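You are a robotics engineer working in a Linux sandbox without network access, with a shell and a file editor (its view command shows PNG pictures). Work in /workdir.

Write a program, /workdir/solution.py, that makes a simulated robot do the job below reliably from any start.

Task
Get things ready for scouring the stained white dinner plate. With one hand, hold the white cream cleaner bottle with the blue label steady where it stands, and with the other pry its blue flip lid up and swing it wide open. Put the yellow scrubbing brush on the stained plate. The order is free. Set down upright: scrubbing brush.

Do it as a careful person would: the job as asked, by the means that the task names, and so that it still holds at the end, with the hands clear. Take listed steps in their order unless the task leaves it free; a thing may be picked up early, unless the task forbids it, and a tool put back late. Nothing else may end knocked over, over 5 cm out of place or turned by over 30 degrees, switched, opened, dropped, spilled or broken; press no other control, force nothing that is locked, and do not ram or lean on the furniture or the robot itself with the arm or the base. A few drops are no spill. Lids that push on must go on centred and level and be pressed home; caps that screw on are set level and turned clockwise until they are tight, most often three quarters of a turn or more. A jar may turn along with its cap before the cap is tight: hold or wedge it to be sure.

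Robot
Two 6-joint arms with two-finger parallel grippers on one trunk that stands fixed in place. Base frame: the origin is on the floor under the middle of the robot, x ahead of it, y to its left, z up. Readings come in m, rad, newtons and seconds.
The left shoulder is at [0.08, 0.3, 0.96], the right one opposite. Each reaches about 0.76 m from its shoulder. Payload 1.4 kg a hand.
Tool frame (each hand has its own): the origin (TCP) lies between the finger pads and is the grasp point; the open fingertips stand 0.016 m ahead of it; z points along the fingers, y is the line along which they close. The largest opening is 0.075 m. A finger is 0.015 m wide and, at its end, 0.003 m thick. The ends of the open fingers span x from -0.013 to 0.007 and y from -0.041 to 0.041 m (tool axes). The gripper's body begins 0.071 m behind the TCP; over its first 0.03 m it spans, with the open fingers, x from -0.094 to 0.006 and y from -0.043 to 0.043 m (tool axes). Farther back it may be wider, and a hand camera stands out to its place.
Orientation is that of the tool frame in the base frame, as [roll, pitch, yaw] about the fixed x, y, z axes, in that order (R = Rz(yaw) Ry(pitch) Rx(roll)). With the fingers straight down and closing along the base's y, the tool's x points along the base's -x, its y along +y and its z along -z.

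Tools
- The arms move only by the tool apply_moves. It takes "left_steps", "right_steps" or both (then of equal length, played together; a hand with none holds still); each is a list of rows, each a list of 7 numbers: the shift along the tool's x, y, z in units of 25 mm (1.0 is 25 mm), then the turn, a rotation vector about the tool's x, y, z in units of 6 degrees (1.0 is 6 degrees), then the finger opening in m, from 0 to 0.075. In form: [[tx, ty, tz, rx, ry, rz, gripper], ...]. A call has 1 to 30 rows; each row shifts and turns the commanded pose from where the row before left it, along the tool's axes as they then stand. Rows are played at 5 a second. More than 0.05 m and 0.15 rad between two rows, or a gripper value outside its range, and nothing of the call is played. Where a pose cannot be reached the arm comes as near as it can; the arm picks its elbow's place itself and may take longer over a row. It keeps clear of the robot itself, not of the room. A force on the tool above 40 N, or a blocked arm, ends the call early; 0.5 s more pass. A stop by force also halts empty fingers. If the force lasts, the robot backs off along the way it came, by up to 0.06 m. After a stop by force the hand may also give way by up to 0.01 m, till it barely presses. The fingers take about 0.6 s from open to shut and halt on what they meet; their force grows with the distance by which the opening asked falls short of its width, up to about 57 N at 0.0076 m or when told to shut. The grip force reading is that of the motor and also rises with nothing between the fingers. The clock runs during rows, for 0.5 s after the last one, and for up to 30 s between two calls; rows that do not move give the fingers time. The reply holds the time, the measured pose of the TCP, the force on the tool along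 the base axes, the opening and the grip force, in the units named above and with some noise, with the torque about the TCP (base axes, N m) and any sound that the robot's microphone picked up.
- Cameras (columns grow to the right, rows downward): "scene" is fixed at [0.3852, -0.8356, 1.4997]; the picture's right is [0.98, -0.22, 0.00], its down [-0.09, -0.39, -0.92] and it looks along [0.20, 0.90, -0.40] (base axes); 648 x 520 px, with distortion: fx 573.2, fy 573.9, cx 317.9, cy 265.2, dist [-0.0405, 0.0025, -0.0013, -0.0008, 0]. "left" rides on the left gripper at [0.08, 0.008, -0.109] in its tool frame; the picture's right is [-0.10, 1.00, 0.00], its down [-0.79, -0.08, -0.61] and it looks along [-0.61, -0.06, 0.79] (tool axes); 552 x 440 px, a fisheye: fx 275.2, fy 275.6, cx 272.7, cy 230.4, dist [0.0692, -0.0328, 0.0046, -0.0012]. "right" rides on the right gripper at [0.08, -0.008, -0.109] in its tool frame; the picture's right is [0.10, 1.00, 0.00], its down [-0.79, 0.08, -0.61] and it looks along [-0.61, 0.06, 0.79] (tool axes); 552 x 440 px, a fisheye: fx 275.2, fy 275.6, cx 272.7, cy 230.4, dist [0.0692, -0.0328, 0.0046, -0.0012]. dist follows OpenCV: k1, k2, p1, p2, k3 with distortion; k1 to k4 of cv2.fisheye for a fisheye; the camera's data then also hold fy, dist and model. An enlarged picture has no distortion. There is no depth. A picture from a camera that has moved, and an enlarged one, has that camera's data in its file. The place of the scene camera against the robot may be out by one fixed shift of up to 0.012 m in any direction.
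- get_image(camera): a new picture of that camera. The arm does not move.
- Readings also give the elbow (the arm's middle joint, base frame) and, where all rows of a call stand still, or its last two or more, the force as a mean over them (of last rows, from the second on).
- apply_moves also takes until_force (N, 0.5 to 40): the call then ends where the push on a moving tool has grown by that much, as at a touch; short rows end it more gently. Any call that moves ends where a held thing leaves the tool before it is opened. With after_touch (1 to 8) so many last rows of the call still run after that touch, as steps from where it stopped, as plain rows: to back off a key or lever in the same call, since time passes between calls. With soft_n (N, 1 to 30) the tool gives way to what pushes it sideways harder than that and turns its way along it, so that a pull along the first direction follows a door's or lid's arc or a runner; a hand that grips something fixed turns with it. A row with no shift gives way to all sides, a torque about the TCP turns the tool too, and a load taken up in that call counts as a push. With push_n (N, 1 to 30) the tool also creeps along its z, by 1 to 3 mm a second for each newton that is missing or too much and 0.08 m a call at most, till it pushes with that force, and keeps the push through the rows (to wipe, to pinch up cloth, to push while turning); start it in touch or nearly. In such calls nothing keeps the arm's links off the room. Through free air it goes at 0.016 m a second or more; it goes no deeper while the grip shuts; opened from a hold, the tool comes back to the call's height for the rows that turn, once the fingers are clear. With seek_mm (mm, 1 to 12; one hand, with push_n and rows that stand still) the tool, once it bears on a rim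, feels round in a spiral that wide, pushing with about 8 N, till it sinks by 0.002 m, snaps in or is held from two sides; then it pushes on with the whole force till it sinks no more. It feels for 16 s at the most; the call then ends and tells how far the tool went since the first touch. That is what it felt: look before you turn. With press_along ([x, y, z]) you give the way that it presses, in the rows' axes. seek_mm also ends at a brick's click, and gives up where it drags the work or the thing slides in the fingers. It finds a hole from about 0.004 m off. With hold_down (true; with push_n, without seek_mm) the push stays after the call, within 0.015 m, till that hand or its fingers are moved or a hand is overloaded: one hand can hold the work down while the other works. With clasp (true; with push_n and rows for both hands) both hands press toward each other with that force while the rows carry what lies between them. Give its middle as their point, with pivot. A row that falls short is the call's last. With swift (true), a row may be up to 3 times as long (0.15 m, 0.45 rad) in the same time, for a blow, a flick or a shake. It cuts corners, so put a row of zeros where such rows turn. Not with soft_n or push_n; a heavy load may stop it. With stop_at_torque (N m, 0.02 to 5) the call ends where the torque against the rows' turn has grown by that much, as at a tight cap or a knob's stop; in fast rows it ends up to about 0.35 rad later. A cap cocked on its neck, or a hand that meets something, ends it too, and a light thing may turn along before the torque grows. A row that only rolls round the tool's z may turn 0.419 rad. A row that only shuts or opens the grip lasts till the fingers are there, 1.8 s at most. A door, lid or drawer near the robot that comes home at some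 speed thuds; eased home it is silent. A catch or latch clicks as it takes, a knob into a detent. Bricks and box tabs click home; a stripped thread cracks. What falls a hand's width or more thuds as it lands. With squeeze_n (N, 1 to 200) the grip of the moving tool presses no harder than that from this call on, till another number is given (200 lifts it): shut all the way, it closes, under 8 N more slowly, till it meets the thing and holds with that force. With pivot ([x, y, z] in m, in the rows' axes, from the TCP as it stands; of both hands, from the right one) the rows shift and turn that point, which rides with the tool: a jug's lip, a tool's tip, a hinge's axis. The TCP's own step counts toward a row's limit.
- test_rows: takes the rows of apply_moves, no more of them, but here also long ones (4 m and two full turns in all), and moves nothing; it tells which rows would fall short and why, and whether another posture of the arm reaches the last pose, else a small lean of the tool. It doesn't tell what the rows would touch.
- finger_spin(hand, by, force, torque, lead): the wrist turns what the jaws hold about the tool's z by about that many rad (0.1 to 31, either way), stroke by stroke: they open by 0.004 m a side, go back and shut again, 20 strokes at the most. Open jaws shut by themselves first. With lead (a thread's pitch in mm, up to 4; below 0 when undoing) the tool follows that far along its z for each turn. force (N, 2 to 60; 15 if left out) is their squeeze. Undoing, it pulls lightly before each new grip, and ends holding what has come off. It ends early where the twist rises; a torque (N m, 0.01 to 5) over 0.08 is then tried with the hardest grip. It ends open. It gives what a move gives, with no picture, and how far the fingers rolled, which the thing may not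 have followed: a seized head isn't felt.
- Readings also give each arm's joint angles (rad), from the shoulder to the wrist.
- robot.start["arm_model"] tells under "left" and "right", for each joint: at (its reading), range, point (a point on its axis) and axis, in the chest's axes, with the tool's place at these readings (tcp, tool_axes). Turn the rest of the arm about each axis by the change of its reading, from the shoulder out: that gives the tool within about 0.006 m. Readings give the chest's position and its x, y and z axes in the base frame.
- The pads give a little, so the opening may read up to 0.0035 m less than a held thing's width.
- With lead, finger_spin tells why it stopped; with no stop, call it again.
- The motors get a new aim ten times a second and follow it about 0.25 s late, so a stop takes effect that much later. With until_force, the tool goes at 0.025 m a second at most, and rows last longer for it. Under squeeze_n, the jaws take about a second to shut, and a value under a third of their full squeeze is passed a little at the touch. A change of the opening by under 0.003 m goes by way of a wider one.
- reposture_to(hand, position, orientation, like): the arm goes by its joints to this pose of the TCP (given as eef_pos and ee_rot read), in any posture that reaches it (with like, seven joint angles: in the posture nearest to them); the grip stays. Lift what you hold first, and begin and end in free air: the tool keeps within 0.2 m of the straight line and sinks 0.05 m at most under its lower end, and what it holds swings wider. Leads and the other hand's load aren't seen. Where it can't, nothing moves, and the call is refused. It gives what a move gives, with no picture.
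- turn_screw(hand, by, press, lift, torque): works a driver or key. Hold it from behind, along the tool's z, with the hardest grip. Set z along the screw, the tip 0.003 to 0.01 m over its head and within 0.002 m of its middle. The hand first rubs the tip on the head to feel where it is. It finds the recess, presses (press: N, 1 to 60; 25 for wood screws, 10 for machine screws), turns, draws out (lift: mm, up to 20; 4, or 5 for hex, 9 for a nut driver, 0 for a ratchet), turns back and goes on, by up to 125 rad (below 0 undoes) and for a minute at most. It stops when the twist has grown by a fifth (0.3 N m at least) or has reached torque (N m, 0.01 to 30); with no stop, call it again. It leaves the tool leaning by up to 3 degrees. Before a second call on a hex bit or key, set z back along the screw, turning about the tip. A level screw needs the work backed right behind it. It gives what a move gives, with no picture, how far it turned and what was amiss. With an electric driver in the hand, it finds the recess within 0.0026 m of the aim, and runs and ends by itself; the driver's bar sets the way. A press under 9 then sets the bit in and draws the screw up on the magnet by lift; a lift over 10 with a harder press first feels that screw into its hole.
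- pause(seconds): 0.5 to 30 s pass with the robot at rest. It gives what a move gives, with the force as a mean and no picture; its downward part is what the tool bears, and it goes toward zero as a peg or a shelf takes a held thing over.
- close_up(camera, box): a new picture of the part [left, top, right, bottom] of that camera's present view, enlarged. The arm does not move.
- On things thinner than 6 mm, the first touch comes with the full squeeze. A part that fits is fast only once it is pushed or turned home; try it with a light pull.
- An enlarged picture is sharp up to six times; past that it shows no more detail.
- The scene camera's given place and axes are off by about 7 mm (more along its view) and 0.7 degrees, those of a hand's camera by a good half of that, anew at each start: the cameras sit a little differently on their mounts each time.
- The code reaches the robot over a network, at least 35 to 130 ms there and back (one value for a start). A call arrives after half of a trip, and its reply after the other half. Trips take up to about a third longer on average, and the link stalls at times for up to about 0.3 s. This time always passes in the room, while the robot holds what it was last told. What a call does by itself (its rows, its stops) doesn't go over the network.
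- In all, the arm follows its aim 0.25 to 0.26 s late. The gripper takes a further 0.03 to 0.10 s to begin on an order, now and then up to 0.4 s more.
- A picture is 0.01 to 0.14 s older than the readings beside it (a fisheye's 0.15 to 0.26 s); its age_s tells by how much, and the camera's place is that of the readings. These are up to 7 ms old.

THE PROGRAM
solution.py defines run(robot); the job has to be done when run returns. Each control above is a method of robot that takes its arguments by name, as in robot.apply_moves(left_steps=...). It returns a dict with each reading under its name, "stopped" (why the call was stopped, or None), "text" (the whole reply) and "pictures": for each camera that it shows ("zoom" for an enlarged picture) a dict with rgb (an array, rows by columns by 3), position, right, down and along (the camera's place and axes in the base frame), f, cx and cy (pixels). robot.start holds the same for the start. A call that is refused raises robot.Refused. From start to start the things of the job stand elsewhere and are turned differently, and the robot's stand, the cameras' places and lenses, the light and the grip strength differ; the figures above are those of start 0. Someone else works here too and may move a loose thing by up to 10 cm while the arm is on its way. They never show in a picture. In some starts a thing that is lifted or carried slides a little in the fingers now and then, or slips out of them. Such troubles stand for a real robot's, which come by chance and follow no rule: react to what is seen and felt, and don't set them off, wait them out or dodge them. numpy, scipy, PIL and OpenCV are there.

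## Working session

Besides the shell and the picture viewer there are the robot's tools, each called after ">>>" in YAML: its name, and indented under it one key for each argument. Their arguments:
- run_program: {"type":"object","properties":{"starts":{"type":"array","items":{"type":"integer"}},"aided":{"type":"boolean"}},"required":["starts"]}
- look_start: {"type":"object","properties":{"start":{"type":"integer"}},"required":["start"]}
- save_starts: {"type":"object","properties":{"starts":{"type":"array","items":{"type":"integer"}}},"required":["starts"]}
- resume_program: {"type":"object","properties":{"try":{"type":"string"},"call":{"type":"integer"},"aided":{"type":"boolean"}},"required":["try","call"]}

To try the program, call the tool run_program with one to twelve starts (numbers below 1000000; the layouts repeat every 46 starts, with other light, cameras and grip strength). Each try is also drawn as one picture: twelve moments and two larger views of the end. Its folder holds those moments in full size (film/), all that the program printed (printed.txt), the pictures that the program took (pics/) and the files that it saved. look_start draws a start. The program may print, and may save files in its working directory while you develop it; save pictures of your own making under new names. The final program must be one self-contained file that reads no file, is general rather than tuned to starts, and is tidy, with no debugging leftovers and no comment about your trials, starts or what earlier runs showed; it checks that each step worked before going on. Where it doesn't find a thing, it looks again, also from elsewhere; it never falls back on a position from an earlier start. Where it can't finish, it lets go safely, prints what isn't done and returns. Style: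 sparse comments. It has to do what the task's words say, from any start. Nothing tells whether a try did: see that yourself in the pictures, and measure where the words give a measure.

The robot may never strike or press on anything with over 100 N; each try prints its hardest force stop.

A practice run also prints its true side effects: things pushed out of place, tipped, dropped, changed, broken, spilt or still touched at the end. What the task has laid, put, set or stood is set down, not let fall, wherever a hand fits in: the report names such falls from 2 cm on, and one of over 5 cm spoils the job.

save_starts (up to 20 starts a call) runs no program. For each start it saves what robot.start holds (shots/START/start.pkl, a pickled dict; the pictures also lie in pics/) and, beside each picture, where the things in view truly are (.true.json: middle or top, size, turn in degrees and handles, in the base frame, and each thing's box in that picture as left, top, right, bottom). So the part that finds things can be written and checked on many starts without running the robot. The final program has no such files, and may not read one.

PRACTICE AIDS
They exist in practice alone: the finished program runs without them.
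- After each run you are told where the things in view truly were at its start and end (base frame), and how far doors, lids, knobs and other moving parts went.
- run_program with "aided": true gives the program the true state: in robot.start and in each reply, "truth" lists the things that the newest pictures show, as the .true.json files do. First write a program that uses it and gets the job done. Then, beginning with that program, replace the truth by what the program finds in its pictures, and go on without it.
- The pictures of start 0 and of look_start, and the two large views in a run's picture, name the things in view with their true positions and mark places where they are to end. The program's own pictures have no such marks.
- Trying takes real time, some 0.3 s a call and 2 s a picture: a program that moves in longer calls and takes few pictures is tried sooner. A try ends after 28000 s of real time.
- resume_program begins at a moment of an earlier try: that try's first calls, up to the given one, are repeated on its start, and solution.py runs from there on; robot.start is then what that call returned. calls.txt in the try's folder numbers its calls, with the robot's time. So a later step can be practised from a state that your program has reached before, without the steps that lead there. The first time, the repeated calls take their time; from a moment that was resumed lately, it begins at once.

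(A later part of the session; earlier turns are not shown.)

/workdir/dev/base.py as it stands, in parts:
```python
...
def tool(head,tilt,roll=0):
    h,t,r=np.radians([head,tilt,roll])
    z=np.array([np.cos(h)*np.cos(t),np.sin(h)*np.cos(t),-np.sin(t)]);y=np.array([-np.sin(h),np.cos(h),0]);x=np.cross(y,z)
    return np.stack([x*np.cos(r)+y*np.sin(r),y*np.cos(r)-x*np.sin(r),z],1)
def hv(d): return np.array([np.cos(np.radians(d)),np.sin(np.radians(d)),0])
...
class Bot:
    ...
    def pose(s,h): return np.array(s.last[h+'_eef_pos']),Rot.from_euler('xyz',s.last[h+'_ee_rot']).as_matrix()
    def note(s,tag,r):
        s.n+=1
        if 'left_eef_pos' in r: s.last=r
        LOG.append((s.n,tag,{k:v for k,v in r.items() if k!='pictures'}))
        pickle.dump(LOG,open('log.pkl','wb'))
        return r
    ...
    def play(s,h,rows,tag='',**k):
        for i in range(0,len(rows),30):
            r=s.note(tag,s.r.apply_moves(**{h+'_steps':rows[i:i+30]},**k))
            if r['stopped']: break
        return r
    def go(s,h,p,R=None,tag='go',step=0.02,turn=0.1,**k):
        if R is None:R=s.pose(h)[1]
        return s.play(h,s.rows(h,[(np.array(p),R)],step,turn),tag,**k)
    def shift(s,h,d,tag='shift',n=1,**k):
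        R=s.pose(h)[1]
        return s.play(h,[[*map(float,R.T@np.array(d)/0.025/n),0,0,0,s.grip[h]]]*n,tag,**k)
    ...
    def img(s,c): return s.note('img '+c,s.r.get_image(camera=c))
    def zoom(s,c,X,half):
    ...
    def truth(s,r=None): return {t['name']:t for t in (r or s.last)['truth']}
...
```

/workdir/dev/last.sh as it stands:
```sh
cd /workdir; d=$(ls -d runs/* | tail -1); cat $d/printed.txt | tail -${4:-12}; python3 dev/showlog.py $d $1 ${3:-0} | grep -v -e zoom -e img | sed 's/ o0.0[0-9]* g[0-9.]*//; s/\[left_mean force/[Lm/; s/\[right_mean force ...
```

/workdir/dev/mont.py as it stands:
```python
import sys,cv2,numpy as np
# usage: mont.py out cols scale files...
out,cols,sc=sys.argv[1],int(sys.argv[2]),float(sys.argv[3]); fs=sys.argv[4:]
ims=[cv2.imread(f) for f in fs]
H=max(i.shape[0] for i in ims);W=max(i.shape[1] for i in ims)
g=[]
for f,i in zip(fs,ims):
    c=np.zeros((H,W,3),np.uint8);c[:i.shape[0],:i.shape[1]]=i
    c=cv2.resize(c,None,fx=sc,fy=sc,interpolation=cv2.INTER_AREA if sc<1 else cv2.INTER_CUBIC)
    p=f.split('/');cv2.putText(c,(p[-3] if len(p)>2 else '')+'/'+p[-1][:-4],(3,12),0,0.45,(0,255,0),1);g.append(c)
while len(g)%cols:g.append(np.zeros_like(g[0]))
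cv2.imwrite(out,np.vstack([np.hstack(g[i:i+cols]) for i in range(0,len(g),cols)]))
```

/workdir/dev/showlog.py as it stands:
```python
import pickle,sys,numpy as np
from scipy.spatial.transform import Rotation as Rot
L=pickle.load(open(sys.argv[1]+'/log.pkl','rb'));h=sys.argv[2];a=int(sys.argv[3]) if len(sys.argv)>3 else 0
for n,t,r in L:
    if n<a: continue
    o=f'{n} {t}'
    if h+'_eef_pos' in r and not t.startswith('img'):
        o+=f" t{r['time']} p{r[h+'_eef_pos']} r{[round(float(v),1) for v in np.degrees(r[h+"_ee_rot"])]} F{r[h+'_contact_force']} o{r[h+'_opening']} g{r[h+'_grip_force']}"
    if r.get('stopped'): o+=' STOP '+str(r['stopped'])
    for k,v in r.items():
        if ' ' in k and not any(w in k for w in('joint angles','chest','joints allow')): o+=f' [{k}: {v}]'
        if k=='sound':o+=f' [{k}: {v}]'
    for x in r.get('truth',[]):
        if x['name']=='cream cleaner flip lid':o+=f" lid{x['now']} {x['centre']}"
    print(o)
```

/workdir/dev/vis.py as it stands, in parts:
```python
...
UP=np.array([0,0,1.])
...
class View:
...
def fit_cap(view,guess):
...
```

View /workdir/dev/m.png

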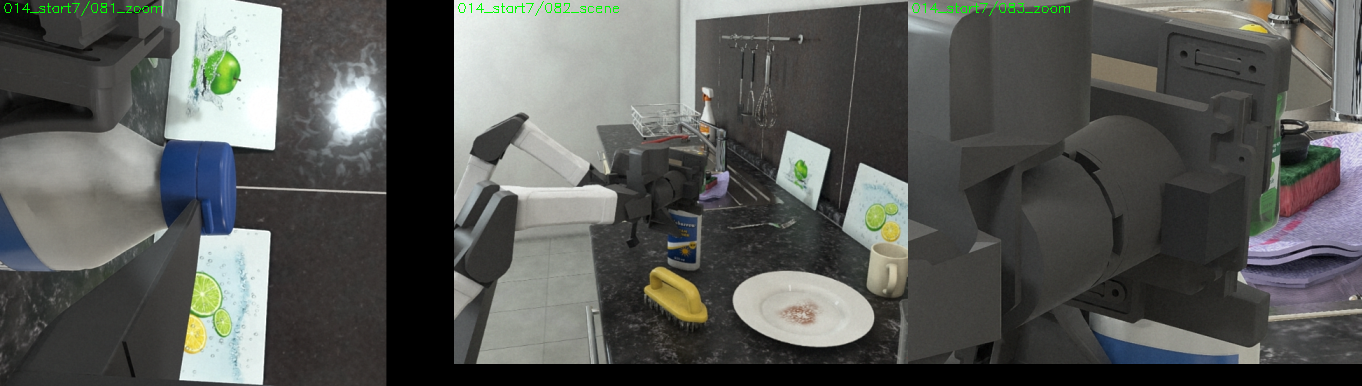

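```bash
cd /workdir; sed -n 28,34p runs/013_start7/calls.txt; cat dev/base.py dev/vis.py > solution.py; cat >> solution.py <<'E'
def run(robot):
    b=Bot(robot);b.grip={'left':0.0,'right':0.075};b.img('scene');T=b.truth()
    c=np.array(T['cream cleaner']['centre']);c[2]=1.105;yaw=T['cream cleaner']['yaw'];n=hv(yaw-90)
    for f in(5,8,11,14,18,22):
        r=b.play('right',[[0,0,0,0,0,0,0.075]]*10,'push%d'%f,push_n=f,press_along=[0,1,0])
        if b.truth()['cream cleaner flip lid']['now']>10:break
    print(r['text'].split('right_elbow')[1])
    b.note('pause',robot.pause(seconds=1))
    b.zoom('right',c+UP*0.02,0.07)
E
```

```text
28 34.8 s apply_moves
29 35.6 s apply_moves
30 36.5 s apply_moves
31 37.3 s apply_moves
32 38.2 s apply_moves
33 38.3 s close_up
34 39.2 s apply_moves
```

>>> resume_program:
  try: "runs/013_start7"
  call: 30
  aided: true

```text
start 7: the program ran to its end; ended at 45 s after 6 calls; force stops 0; side effects: cream cleaner is still touched; picture: runs/015_start7/film.png
truly, at the start (base frame, m): cream cleaner middle [0.62, 0.137, 1.003], turned -43.0 degrees; cream cleaner flip lid middle [0.62, 0.137, 1.11], turned to -0.0 degrees (shut 0.0, open 150.0); scrubbing brush middle [0.565, -0.057, 0.942], turned -62.0 degrees; dinner plate middle [0.805, -0.113, 0.912], turned -2.0 degrees; dishwasher power button middle [0.445, 0.23, 0.771], slid to -0.0 (shut 0.0, open 0.002); dishwasher program dial middle [0.436, 0.17, 0.777], turned to 0.0 degrees (shut 0.0, open 240.0); dishwasher start button middle [0.445, -0.11, 0.771], slid to -0.0 (shut 0.0, open 0.002); middle cupboard drawer middle [0.656, -0.436, 0.771], slid to 0.0 (shut 0.0, open 0.473)
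truly, at the end (base frame, m): cream cleaner middle [0.627, 0.139, 1.003], turned -43.0 degrees; cream cleaner flip lid middle [0.634, 0.145, 1.123], turned to 41.7 degrees (shut 0.0, open 150.0); scrubbing brush middle [0.565, -0.057, 0.942], turned -62.0 degrees; dinner plate middle [0.805, -0.113, 0.912], turned -2.0 degrees; fork middle [0.9, 0.32, 0.911], turned -10.0 degrees
truly, parts that move: cream cleaner flip lid turns from 0 (shut) to 150 (open) degrees: -0 at the start, -0 to 41.7 on the way, 41.7 at the end; dishwasher power button slides from 0 (shut) to 2 (open) mm: -0 at the start, -0 to -0 on the way, -0 at the end; dishwasher program dial turns from 0 (shut) to 240 (open) degrees: 0 at the start, 0 to 0 on the way, 0 at the end; dishwasher start button slides from 0 (shut) to 2 (open) mm: -0 at the start, -0 to -0 on the way, -0 at the end; middle cupboard drawer slides from 0 (shut) to 473 (open) mm: 0 at the start, 0 to 0 on the way, 0 at the end
: [0.2739, -0.1771, 1.0961]
right hand out of reach, approached as far as the arm can: row 2 (row 2: the arm is stretched; short by 0.0 m and 0.0 rad)
right joints allow a turn about the tool's z of: [0.349, 0.0]
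chest position: [-0.0001, 0.0, 0.9599]
chest axes: [[1.0, 0.0, 0.0001], [0.0, 1.0, 0.0], [-0.0001, 0.0, 1.0]]
```

```bash
bash /workdir/dev/last.sh right 1 0 0
```

```text
2 push5 t39.3 p[0.605, 0.1172, 1.1601] r[97.7, -2.4, 137.0] F[-9.5, -6.2, -7.0] [Lm: [-0.63, 0.37, 3.76]] [Rm: [-14.02, -8.93, -7.34]] lid0.5 [0.629, 0.14, 1.111]
3 push8 t41.9 p[0.6105, 0.1204, 1.1634] r[101.2, -2.8, 136.8] F[-8.5, -5.2, -6.9] [Lm: [-0.34, 0.39, 3.79]] [Rm: [-13.76, -8.9, -9.53]] lid0.9 [0.63, 0.141, 1.111]
4 push11 t43.1 p[0.6073, 0.1183, 1.2164] r[92.3, -0.5, 136.7] F[1.0, 0.5, -1.3] [Lm: [-1.17, 0.08, 3.71]] [Rm: [-1.53, -1.03, -3.44]] [right hand out of reach, approached as far as the arm can: row 2 (row 2: the arm is stretched; short by 0.0 m and 0.0 rad)] lid41.7 [0.635, 0.146, 1.123]
5 pause t44.9 p[0.6086, 0.1192, 1.2117] r[92.8, -0.7, 136.7] F[2.8, 0.8, -1.6] [Lm: [-1.11, 0.1, 3.05]] [Rm: [2.36, 0.66, -2.24]] lid41.7 [0.634, 0.145, 1.123]
```

```bash
cd /workdir; cat runs/011_start7/calls.txt | sed -n 7,12p; cat dev/base.py dev/vis.py > solution.py; cat >> solution.py <<'E'
def run(robot):
    b=Bot(robot);b.grip={'left':0.0,'right':0.075};b.img('scene');T=b.truth()
    c=np.array(T['cream cleaner']['centre']);c[2]=1.105;yaw=T['cream cleaner']['yaw'];n=hv(yaw-90)
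    b.go('right',[0.5,-0.2,1.36],tool(-5,0))
    b.zoom('scene',[0.46,-0.2,1.36],0.09);b.zoom('scene',[0.36,-0.2,1.36],0.2)
    b.go('right',[0.5,-0.2,1.36],tool(-5,0,-90))
    b.zoom('scene',[0.40,-0.2,1.36],0.16)
    R=tool(yaw+90,15)
    pad=np.array([0.006,0,0.005])
    b.go('right',c+0.12*n+0.04*UP,R)
    b.go('right',c+0.05*n+0.03*UP,R)
    for d,z in((0.0,0.012),(0,0.005),(0,0.002),(0,0.002),(0,0.002)):
        x,q=fit_cap(View(b.zoom('right',c,0.05)['pictures']['zoom']),c);c=x[:3]
        p,Q=b.pose('right');t=p+Q@pad-c;print('cap',x.round(4),q,'pad rel',t@n,t@hv(yaw),t[2])
        b.shift('right',0.8*((d-t@n)*n+(z-t[2])*UP-(t@hv(yaw))*hv(yaw)),n=3)
    b.zoom('right',c,0.04);b.zoom('scene',c,0.05)
E
```

```text
7 13.9 s get_image
8 15.4 s apply_moves
9 16.2 s apply_moves
10 18.3 s apply_moves
11 19.5 s apply_moves
12 24.2 s apply_moves
```

>>> resume_program:
  try: "runs/011_start7"
  call: 11
  aided: true

```text
start 7: the program ran to its end; ended at 39 s after 21 calls; force stops 0; side effects: cream cleaner is still touched; picture: runs/016_start7/film.png
truly, at the start (base frame, m): cream cleaner middle [0.62, 0.137, 1.003], turned -43.0 degrees; cream cleaner flip lid middle [0.62, 0.137, 1.11], turned to -0.0 degrees (shut 0.0, open 150.0); scrubbing brush middle [0.565, -0.057, 0.942], turned -62.0 degrees; dinner plate middle [0.805, -0.113, 0.912], turned -2.0 degrees; dishwasher power button middle [0.445, 0.23, 0.771], slid to -0.0 (shut 0.0, open 0.002); dishwasher program dial middle [0.436, 0.17, 0.777], turned to 0.0 degrees (shut 0.0, open 240.0); dishwasher start button middle [0.445, -0.11, 0.771], slid to -0.0 (shut 0.0, open 0.002); middle cupboard drawer middle [0.656, -0.436, 0.771], slid to 0.0 (shut 0.0, open 0.473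)
truly, at the end (base frame, m): cream cleaner middle [0.625, 0.137, 1.003], turned -44.0 degrees; cream cleaner flip lid middle [0.625, 0.136, 1.11], turned to -0.0 degrees (shut 0.0, open 150.0); scrubbing brush middle [0.565, -0.057, 0.942], turned -62.0 degrees; dinner plate middle [0.805, -0.113, 0.912], turned -2.0 degrees; fork middle [0.9, 0.32, 0.911], turned -10.0 degrees
truly, parts that move: cream cleaner flip lid turns from 0 (shut) to 150 (open) degrees: -0 at the start, -0 to -0 on the way, -0 at the end; dishwasher power button slides from 0 (shut) to 2 (open) mm: -0 at the start, -0 to -0 on the way, -0 at the end; dishwasher program dial turns from 0 (shut) to 240 (open) degrees: 0 at the start, 0 to 0 on the way, 0 at the end; dishwasher start button slides from 0 (shut) to 2 (open) mm: -0 at the start, -0 to -0 on the way, -0 at the end; middle cupboard drawer slides from 0 (shut) to 473 (open) mm: 0 at the start, 0 to 0 on the way, 0 at the end
cap [ 0.6267  0.1433  1.1174 -0.0235 -0.0086] 0.7916666666666666 pad rel 0.05154239221702079 0.007472295084070058 0.008174957041008346
cap [ 0.6279  0.1436  1.1201 -0.0232 -0.0087] 0.7222222222222222 pad rel 0.04665502915423019 0.006239224150075793 0.005164727750444964
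cap [ 0.6287  0.1445  1.1192 -0.0245 -0.0102] 0.7916666666666666 pad rel 0.04691497390115885 0.0057098493981538505 0.009135236198368535
cap [ 0.6287  0.1449  1.1192 -0.0264 -0.0131] 0.7361111111111112 pad rel 0.047360011483378914 0.005109680813639613 0.009063252382117026
cap [ 0.6286  0.1448  1.1191 -0.0233 -0.0087] 0.75 pad rel 0.04696800343109231 0.005012285389872424 0.008744704471204123
```

```bash
bash /workdir/dev/last.sh right 1 0 0; cd /workdir; d=$(ls -d runs/* | tail -1); f=($(ls $d/pics/*zoom.png)); python3 dev/mont.py dev/m.png 3 0.9 ${f[0]} ${f[1]} ${f[2]} ${f[3]} ${f[-2]} ${f[-1]}; tail -3 $d/calls.txt
```

```text
2 go t23.0 p[0.4948, -0.2018, 1.3655] r[17.6, 89.3, 12.6] F[-3.6, -3.6, -6.1] lid-0.0 [0.625, 0.136, 1.11]
6 go t27.3 p[0.5054, -0.1987, 1.36] r[-89.7, -0.4, -94.8] F[4.9, 1.6, 6.1] lid-0.0 [0.625, 0.136, 1.11]
8 go t31.6 p[0.537, 0.0515, 1.1541] r[-177.6, 75.9, -131.6] F[-6.8, -3.7, -2.8] lid-0.0 [0.625, 0.136, 1.11]
9 go t33.0 p[0.594, 0.0987, 1.1327] r[179.9, 75.0, -134.3] F[-10.0, -7.8, -5.4] lid-0.0 [0.625, 0.136, 1.11]
11 shift t34.1 p[0.5977, 0.1034, 1.1324] r[179.9, 74.9, -134.3] F[-5.6, -3.8, -2.2] [right hand out of reach, approached as far as the arm can: row 1 (row 1: the arm is stretched; short by 0.008 m and 0.0 rad)] lid-0.0 [0.625, 0.136, 1.11]
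13 shift t35.1 p[0.5979, 0.1044, 1.1354] r[-179.8, 75.3, -134.0] F[-0.1, -0.5, -0.2] [right hand out of reach, approached as far as the arm can: row 1 (row 1: the arm is stretched; short by 0.012 m and 0.0 rad)] lid-0.0 [0.625, 0.136, 1.11]
15 shift t36.2 p[0.5972, 0.1049, 1.1353] r[-179.7, 75.3, -133.9] F[-0.7, -1.7, 0.8] [right hand out of reach, approached as far as the arm can: row 1 (row 1: the arm is stretched; short by 0.012 m and 0.0 rad)] lid-0.0 [0.625, 0.136, 1.11]
17 shift t37.2 p[0.5973, 0.1052, 1.1349] r[-179.7, 75.2, -133.9] F[-1.0, -0.9, 1.1] [right hand out of reach, approached as far as the arm can: row 1 (row 1: the arm is stretched; short by 0.012 m and 0.0 rad)] lid-0.0 [0.625, 0.136, 1.11]
19 shift t38.3 p[0.5983, 0.1069, 1.1301] r[-180.0, 74.9, -134.2] F[0.1, -0.1, 0.2] [right hand out of reach, approached as far as the arm can: row 1 (row 1: the arm is stretched; short by 0.01 m and 0.0 rad)] lid-0.0 [0.625, 0.136, 1.11]
30 38.3 s apply_moves
31 38.4 s close_up
32 38.6 s close_up
```

View /workdir/dev/m.png

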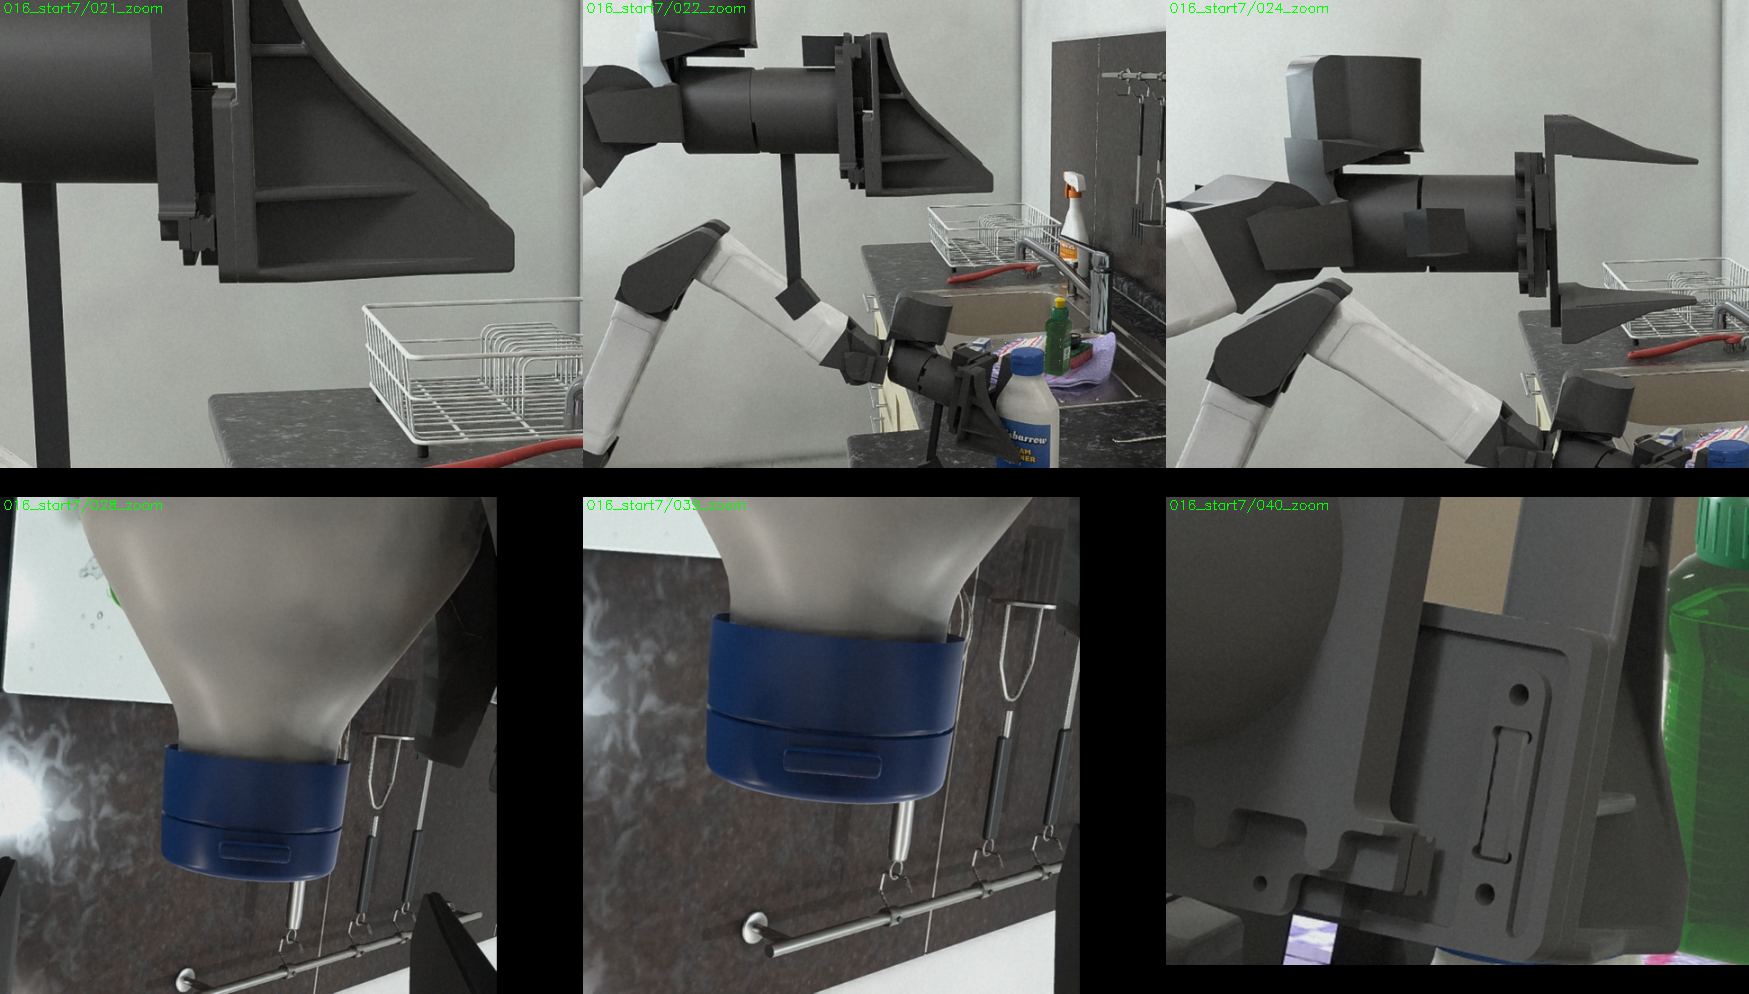

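```bash
cd /workdir; ls; ls dev runs; cat dev/base.py; cat dev/vis.py
```

```text
dev
pics
runs
shots
solution.py
start0
dev:
base.py
capdim.py
kin.py
last.sh
m.png
mont.py
reach.py
sheet0.png
sheet1.png
sheet2.png
sheet3.png
sheet4.png
sheet5.png
sheet6.png
sheet7.png
showlog.py
summ.py
t1.py
vis.py

runs:
002_start1
005_start15
005_start21
005_start4
005_start5
006_start7
007_start7
008_start7
009_start7
010_start7
011_start7
012_start7
013_start7
014_start7
015_start7
016_start7
import numpy as np, time, pickle, cv2
from scipy.spatial.transform import Rotation as Rot
L1,L2,BEND,L4,L5,OFF=0.264,0.2521,0.2405,0.0740,0.1666,0.0435
LO=np.array([-2.58,-1.535,0.0,-1.535,-1.535,-2.059]);HI=np.array([2.58,2.059,3.054,1.535,1.535,2.059])
UP=np.array([0,0,1.])
def ik(side,p,R):
    x,y,z=R[...,0],R[...,1],R[...,2]
    W=p-L5*z-OFF*x-np.array([0.06,0.3*side,0.96])
    a=np.arctan2(W[...,1],W[...,0]);c,s=np.cos(a),np.sin(a)
    e=np.stack([c,s,0*c],-1);n=np.stack([-s,c,0*c],-1)
    zn=(z*n).sum(-1);q5=np.arcsin(np.clip(zn,-1,1))
    t=np.arctan2((z*e).sum(-1),z[...,2]);t=np.where(t<-1,t+2*np.pi,t)
    r=np.hypot(W[...,0],W[...,1])-0.02-L4*np.sin(t);h=W[...,2]-L4*np.cos(t)
    d=np.hypot(r,h)
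    b=np.arccos(np.clip((d*d-L1**2-L2**2)/(2*L1*L2),-1,1))
    q1=np.arctan2(r,h)-np.arctan2(L2*np.sin(b),L1+L2*np.cos(b))
    q3=b+BEND;q4=t-q1-q3
    x0=e*np.cos(t)[...,None]+np.array([0,0,-1.])*np.sin(t)[...,None]
    q6=np.arctan2(-(y*x0).sum(-1),(x*x0).sum(-1))
    return np.stack([a,q1,q3,q4,q5,q6],-1),L1+L2-d
def tool(head,tilt,roll=0):
    h,t,r=np.radians([head,tilt,roll])
    z=np.array([np.cos(h)*np.cos(t),np.sin(h)*np.cos(t),-np.sin(t)]);y=np.array([-np.sin(h),np.cos(h),0]);x=np.cross(y,z)
    return np.stack([x*np.cos(r)+y*np.sin(r),y*np.cos(r)-x*np.sin(r),z],1)
def hv(d): return np.array([np.cos(np.radians(d)),np.sin(np.radians(d)),0])
LOG=[]
class Bot:
    def __init__(s,robot):
        s.r=robot;s.last=robot.start;s.grip={h:robot.start[h+'_opening'] for h in('left','right')};s.n=0;s.scene=robot.start.get('pictures',{}).get('scene')
    def pose(s,h): return np.array(s.last[h+'_eef_pos']),Rot.from_euler('xyz',s.last[h+'_ee_rot']).as_matrix()
    def note(s,tag,r):
        s.n+=1
        if 'left_eef_pos' in r: s.last=r
        LOG.append((s.n,tag,{k:v for k,v in r.items() if k!='pictures'}))
        pickle.dump(LOG,open('log.pkl','wb'))
        return r
    def rows(s,h,poses,step=0.02,turn=0.1):
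        p,R=s.pose(h);out=[]
        for P,Q in poses:
            w=Rot.from_matrix(R.T@Q).as_rotvec()
            n=max(1,int(np.ceil(max(np.linalg.norm(P-p)/step,np.linalg.norm(w)/turn))))
            d=(P-p)/n;dR=Rot.from_rotvec(w/n).as_matrix()
            for i in range(n):
                out.append([*(R.T@d/0.025),*(np.degrees(w/n)/6),s.grip[h]]);R=R@dR
            p=P
        return [[float(v) for v in r] for r in out]
    def play(s,h,rows,tag='',**k):
        for i in range(0,len(rows),30):
            r=s.note(tag,s.r.apply_moves(**{h+'_steps':rows[i:i+30]},**k))
            if r['stopped']: break
        return r
    def go(s,h,p,R=None,tag='go',step=0.02,turn=0.1,**k):
        if R is None:R=s.pose(h)[1]
        return s.play(h,s.rows(h,[(np.array(p),R)],step,turn),tag,**k)
    def shift(s,h,d,tag='shift',n=1,**k):
        R=s.pose(h)[1]
        return s.play(h,[[*map(float,R.T@np.array(d)/0.025/n),0,0,0,s.grip[h]]]*n,tag,**k)
    def jaw(s,h,w,**k):
        s.grip[h]=w
        return s.play(h,[[0,0,0,0,0,0,w]]*3,'jaw',**k)
    def img(s,c): return s.note('img '+c,s.r.get_image(camera=c))
    def zoom(s,c,X,half):
        if c!='scene':
            P,R=s.pose(c);sg=1 if c=='left' else -1
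            cam=P+R@[0.08,0.008*sg,-0.109];d=R.T@(np.array(X)-cam)
            v3=np.array([d@[-0.1*sg,1,0],d@[-0.79,-0.08*sg,-0.61],d@[-0.61,-0.06*sg,0.79]])
            th=np.arctan2(np.hypot(*v3[:2]),v3[2]);u,v=np.array([272.7,230.4])+275*th*(1+0.06*th*th)*v3[:2]/np.hypot(*v3[:2])
            w=min(half*275/np.linalg.norm(d),270);hh=w*0.8;u=np.clip(u,w,552-w);v=np.clip(v,hh,440-hh)
            return s.note('zoom',s.r.close_up(camera=c,box=[int(u-w),int(v-hh),int(u+w),int(v+hh)]))
        if s.scene is None: s.scene=s.img('scene')['pictures']['scene']
        p=s.scene
        d=np.array(X)-p['position'];z=d@p['along'];u=p['cx']+p['f']*(d@p['right'])/z;v=p['cy']+p['f']*(d@p['down'])/z
        w=half*p['f']/z;hh=w*0.8
        u=np.clip(u,w,648-w);v=np.clip(v,hh,520-hh)
        return s.note('zoom',s.r.close_up(camera=c,box=[int(u-w),int(v-hh),int(u+w),int(v+hh)]))
    def truth(s,r=None): return {t['name']:t for t in (r or s.last)['truth']}
    def ready(s):
        for h,g in(('left',1),('right',-1)):
            p,R=s.pose(h)
            s.go(h,[0.27,p[1],1.0]);s.go(h,[0.36,0.3*g,1.17],tool(-20*g,40))
    def fine(s,h,p,R,**k):
        s.go(h,p,R,**k);s.go(h,p,R)
import numpy as np, cv2, json
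from scipy.spatial.transform import Rotation as Rot
from scipy.ndimage import map_coordinates, gaussian_filter
from scipy.optimize import least_squares
UP=np.array([0,0,1.])
def load(f):
    d=json.load(open(f[:-4]+'.json'));d['rgb']=cv2.imread(f)[...,::-1].copy();return d
class View:
    def __init__(s,d):
        s.rgb=d['rgb'].astype(np.float32);s.pos=np.array(d['position'],float)
        A=np.array([d['right'],d['down'],d['along']],float);u,_,v=np.linalg.svd(A);s.A=u@v
        s.f=np.array([d['f'],d.get('fy',d['f'])]);s.c=np.array([d['cx'],d['cy']]);s.k=d.get('dist');s.model=d.get('model')
        s.h,s.w=s.rgb.shape[:2]
    def project(s,X):
        d=(np.asarray(X)-s.pos)@s.A.T
        if s.model=='fisheye':
            r=np.hypot(d[...,0],d[...,1])+1e-12;t=np.arctan2(r,d[...,2]);k=s.k;t2=np.minimum(t*t,2.5)
            m=d[...,:2]*(t*(1+t2*(k[0]+t2*(k[1]+t2*(k[2]+t2*k[3]))))/r)[...,None]
        else:
            m=d[...,:2]/np.maximum(d[...,2:],1e-3)
            if s.model=='radial':
                k=s.k;r2=np.minimum((m*m).sum(-1,keepdims=True),1.5);m=m*(1+r2*(k[0]+r2*k[1]))
        return m*s.f+s.c
    def ray(s,uv):
        m=(np.asarray(uv,float)-s.c)/s.f;r=np.linalg.norm(m,axis=-1,keepdims=True)+1e-12;t=r;k=s.k
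        if s.model=='fisheye':
            for _ in range(8): t2=t*t;t=r/(1+t2*(k[0]+t2*(k[1]+t2*(k[2]+t2*k[3]))))
            d=np.concatenate([m/r*np.sin(t),np.cos(t)],-1)
        else:
            if s.model=='radial':
                for _ in range(5): t=r/(1+t*t*(k[0]+t*t*k[1]))
            d=np.concatenate([m/r*t,np.ones_like(t)],-1);d/=np.linalg.norm(d,axis=-1,keepdims=True)
        return d@s.A
def sample(m,uv): return map_coordinates(m,[uv[...,1],uv[...,0]],order=1,cval=np.nan)
def blue(rgb):
    return np.clip(((rgb[...,2]-rgb[...,0])/(rgb[...,2]+rgb[...,0]+30)-0.08)/0.22,0,1)
CAP_R,CAP_LOW,CAP_TOP=0.01955,-0.0137,0.0105
def unit(v): return v/np.linalg.norm(v,axis=-1,keepdims=True)
def cap_outline(x,eye):
    c=x[:3];u=unit(np.array([x[3],x[4],1.]));d=eye-c;h=d@u;e=d-h*u;D=np.linalg.norm(e);e/=D;s=np.cross(u,e)
    g=np.arccos(CAP_R/D);P=[];N=[]
    a=np.linspace(-g,g,24)[1:-1];r=np.outer(np.cos(a),e)+np.outer(np.sin(a),s)
    P.append(c+CAP_LOW*u+CAP_R*r);N.append(np.cross(np.cross(u,r),P[-1]-eye));N[-1]*=-np.sign(N[-1]@u)[:,None]
    for k in(-1,1):
        r=np.cos(g)*e+k*np.sin(g)*s;P.append(c+CAP_R*r+np.outer(np.linspace(CAP_LOW+0.001,CAP_TOP-0.003,14),u));N.append(np.tile(r,(14,1)))
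    b=0.002
    if h>CAP_TOP-b: a=np.linspace(g,2*np.pi-g,24)[1:-1]
    r=np.outer(np.cos(a),e)+np.outer(np.sin(a),s);Q=c+(CAP_TOP-b)*u+(CAP_R-b)*r
    n=unit(np.cross(np.cross(u,r),Q-eye));n*=np.sign(n@u)[:,None]
    P.append(Q+b*n);N.append(n)
    return np.vstack(P),unit(np.vstack(N))
def fit_outline(view,fmap,outline,x0,spread,reaches):
    x=np.array(x0,float);fmap=cv2.GaussianBlur(fmap,(0,0),0.8)
    for reach in reaches:
        P,N=outline(x,view.pos);uv=view.project(P);n=unit(view.project(P+1e-4*N)-uv)
        t=np.linspace(-reach-3,reach+3,int(4*reach+13))
        g=-np.gradient(gaussian_filter(np.nan_to_num(sample(fmap,uv[:,None]+t[:,None]*n[:,None]),nan=0.5),(0,1.5+reach/6)),axis=1)
        k=np.argmax((g*np.exp(-0.5*(t/reach)**2))[:,1:-1],1)+1;i=np.arange(len(k))
        a,b,c=g[i,k-1],g[i,k],g[i,k+1];off=t[k]+(t[1]-t[0])*np.clip(0.5*(a-c)/(a-2*b+c-1e-9),-1,1)
        hit=uv+off[:,None]*n;w=np.clip(b/(np.percentile(b,75)+1e-6),0,1);w[w<0.25]=0
        w[np.any((hit<3)|(hit>[view.w-4,view.h-4]),1)]=0
        sc=max(0.7,reach/5)
        def res(y):
            r=((view.project(outline(y,view.pos)[0])-hit)*n).sum(1)/sc
            return np.concatenate([w*np.sign(r)*np.sqrt(np.log1p(r*r)),(y-x0)/spread])
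        x=least_squares(res,x,x_scale=spread,diff_step=None,max_nfev=12).x
    r=((view.project(outline(x,view.pos)[0])-hit)*n).sum(1)
    return x,np.mean((w>0)&(abs(r)<1.5))
def fit_cap(view,guess):
    b=blue(cv2.GaussianBlur(view.rgb,(0,0),1));m=cv2.morphologyEx((b>0.5).astype(np.uint8),cv2.MORPH_CLOSE,np.ones((5,5)))
    n,lab,st,cen=cv2.connectedComponentsWithStats(m);D=np.linalg.norm(guess-view.pos);px=view.f[0]/D;best=None
    for k in range(1,n):
        if not 0.25<st[k,4]/(px*px*0.0011)<2.5: continue
        if np.linalg.norm(cen[k]-view.project(guess))>0.06*px: continue
        x0=np.r_[view.pos+view.ray(cen[k])*D,0,0]
        x,q=fit_outline(view,b,cap_outline,x0,np.array([.03,.03,.03,.05,.05]),[0.006*px,0.003*px,0.0012*px+1,2.5])
        if best is None or q>best[1]:best=x,q
    return best
def draw(view,P,im=None,col=(0,255,0)):
    im=view.rgb.astype(np.uint8).copy() if im is None else im
    for u in view.project(P):
        if np.all(abs(u)<5000):cv2.circle(im,(int(u[0]*16),int(u[1]*16)),16,col,-1,cv2.LINE_AA,4)
    return im
```

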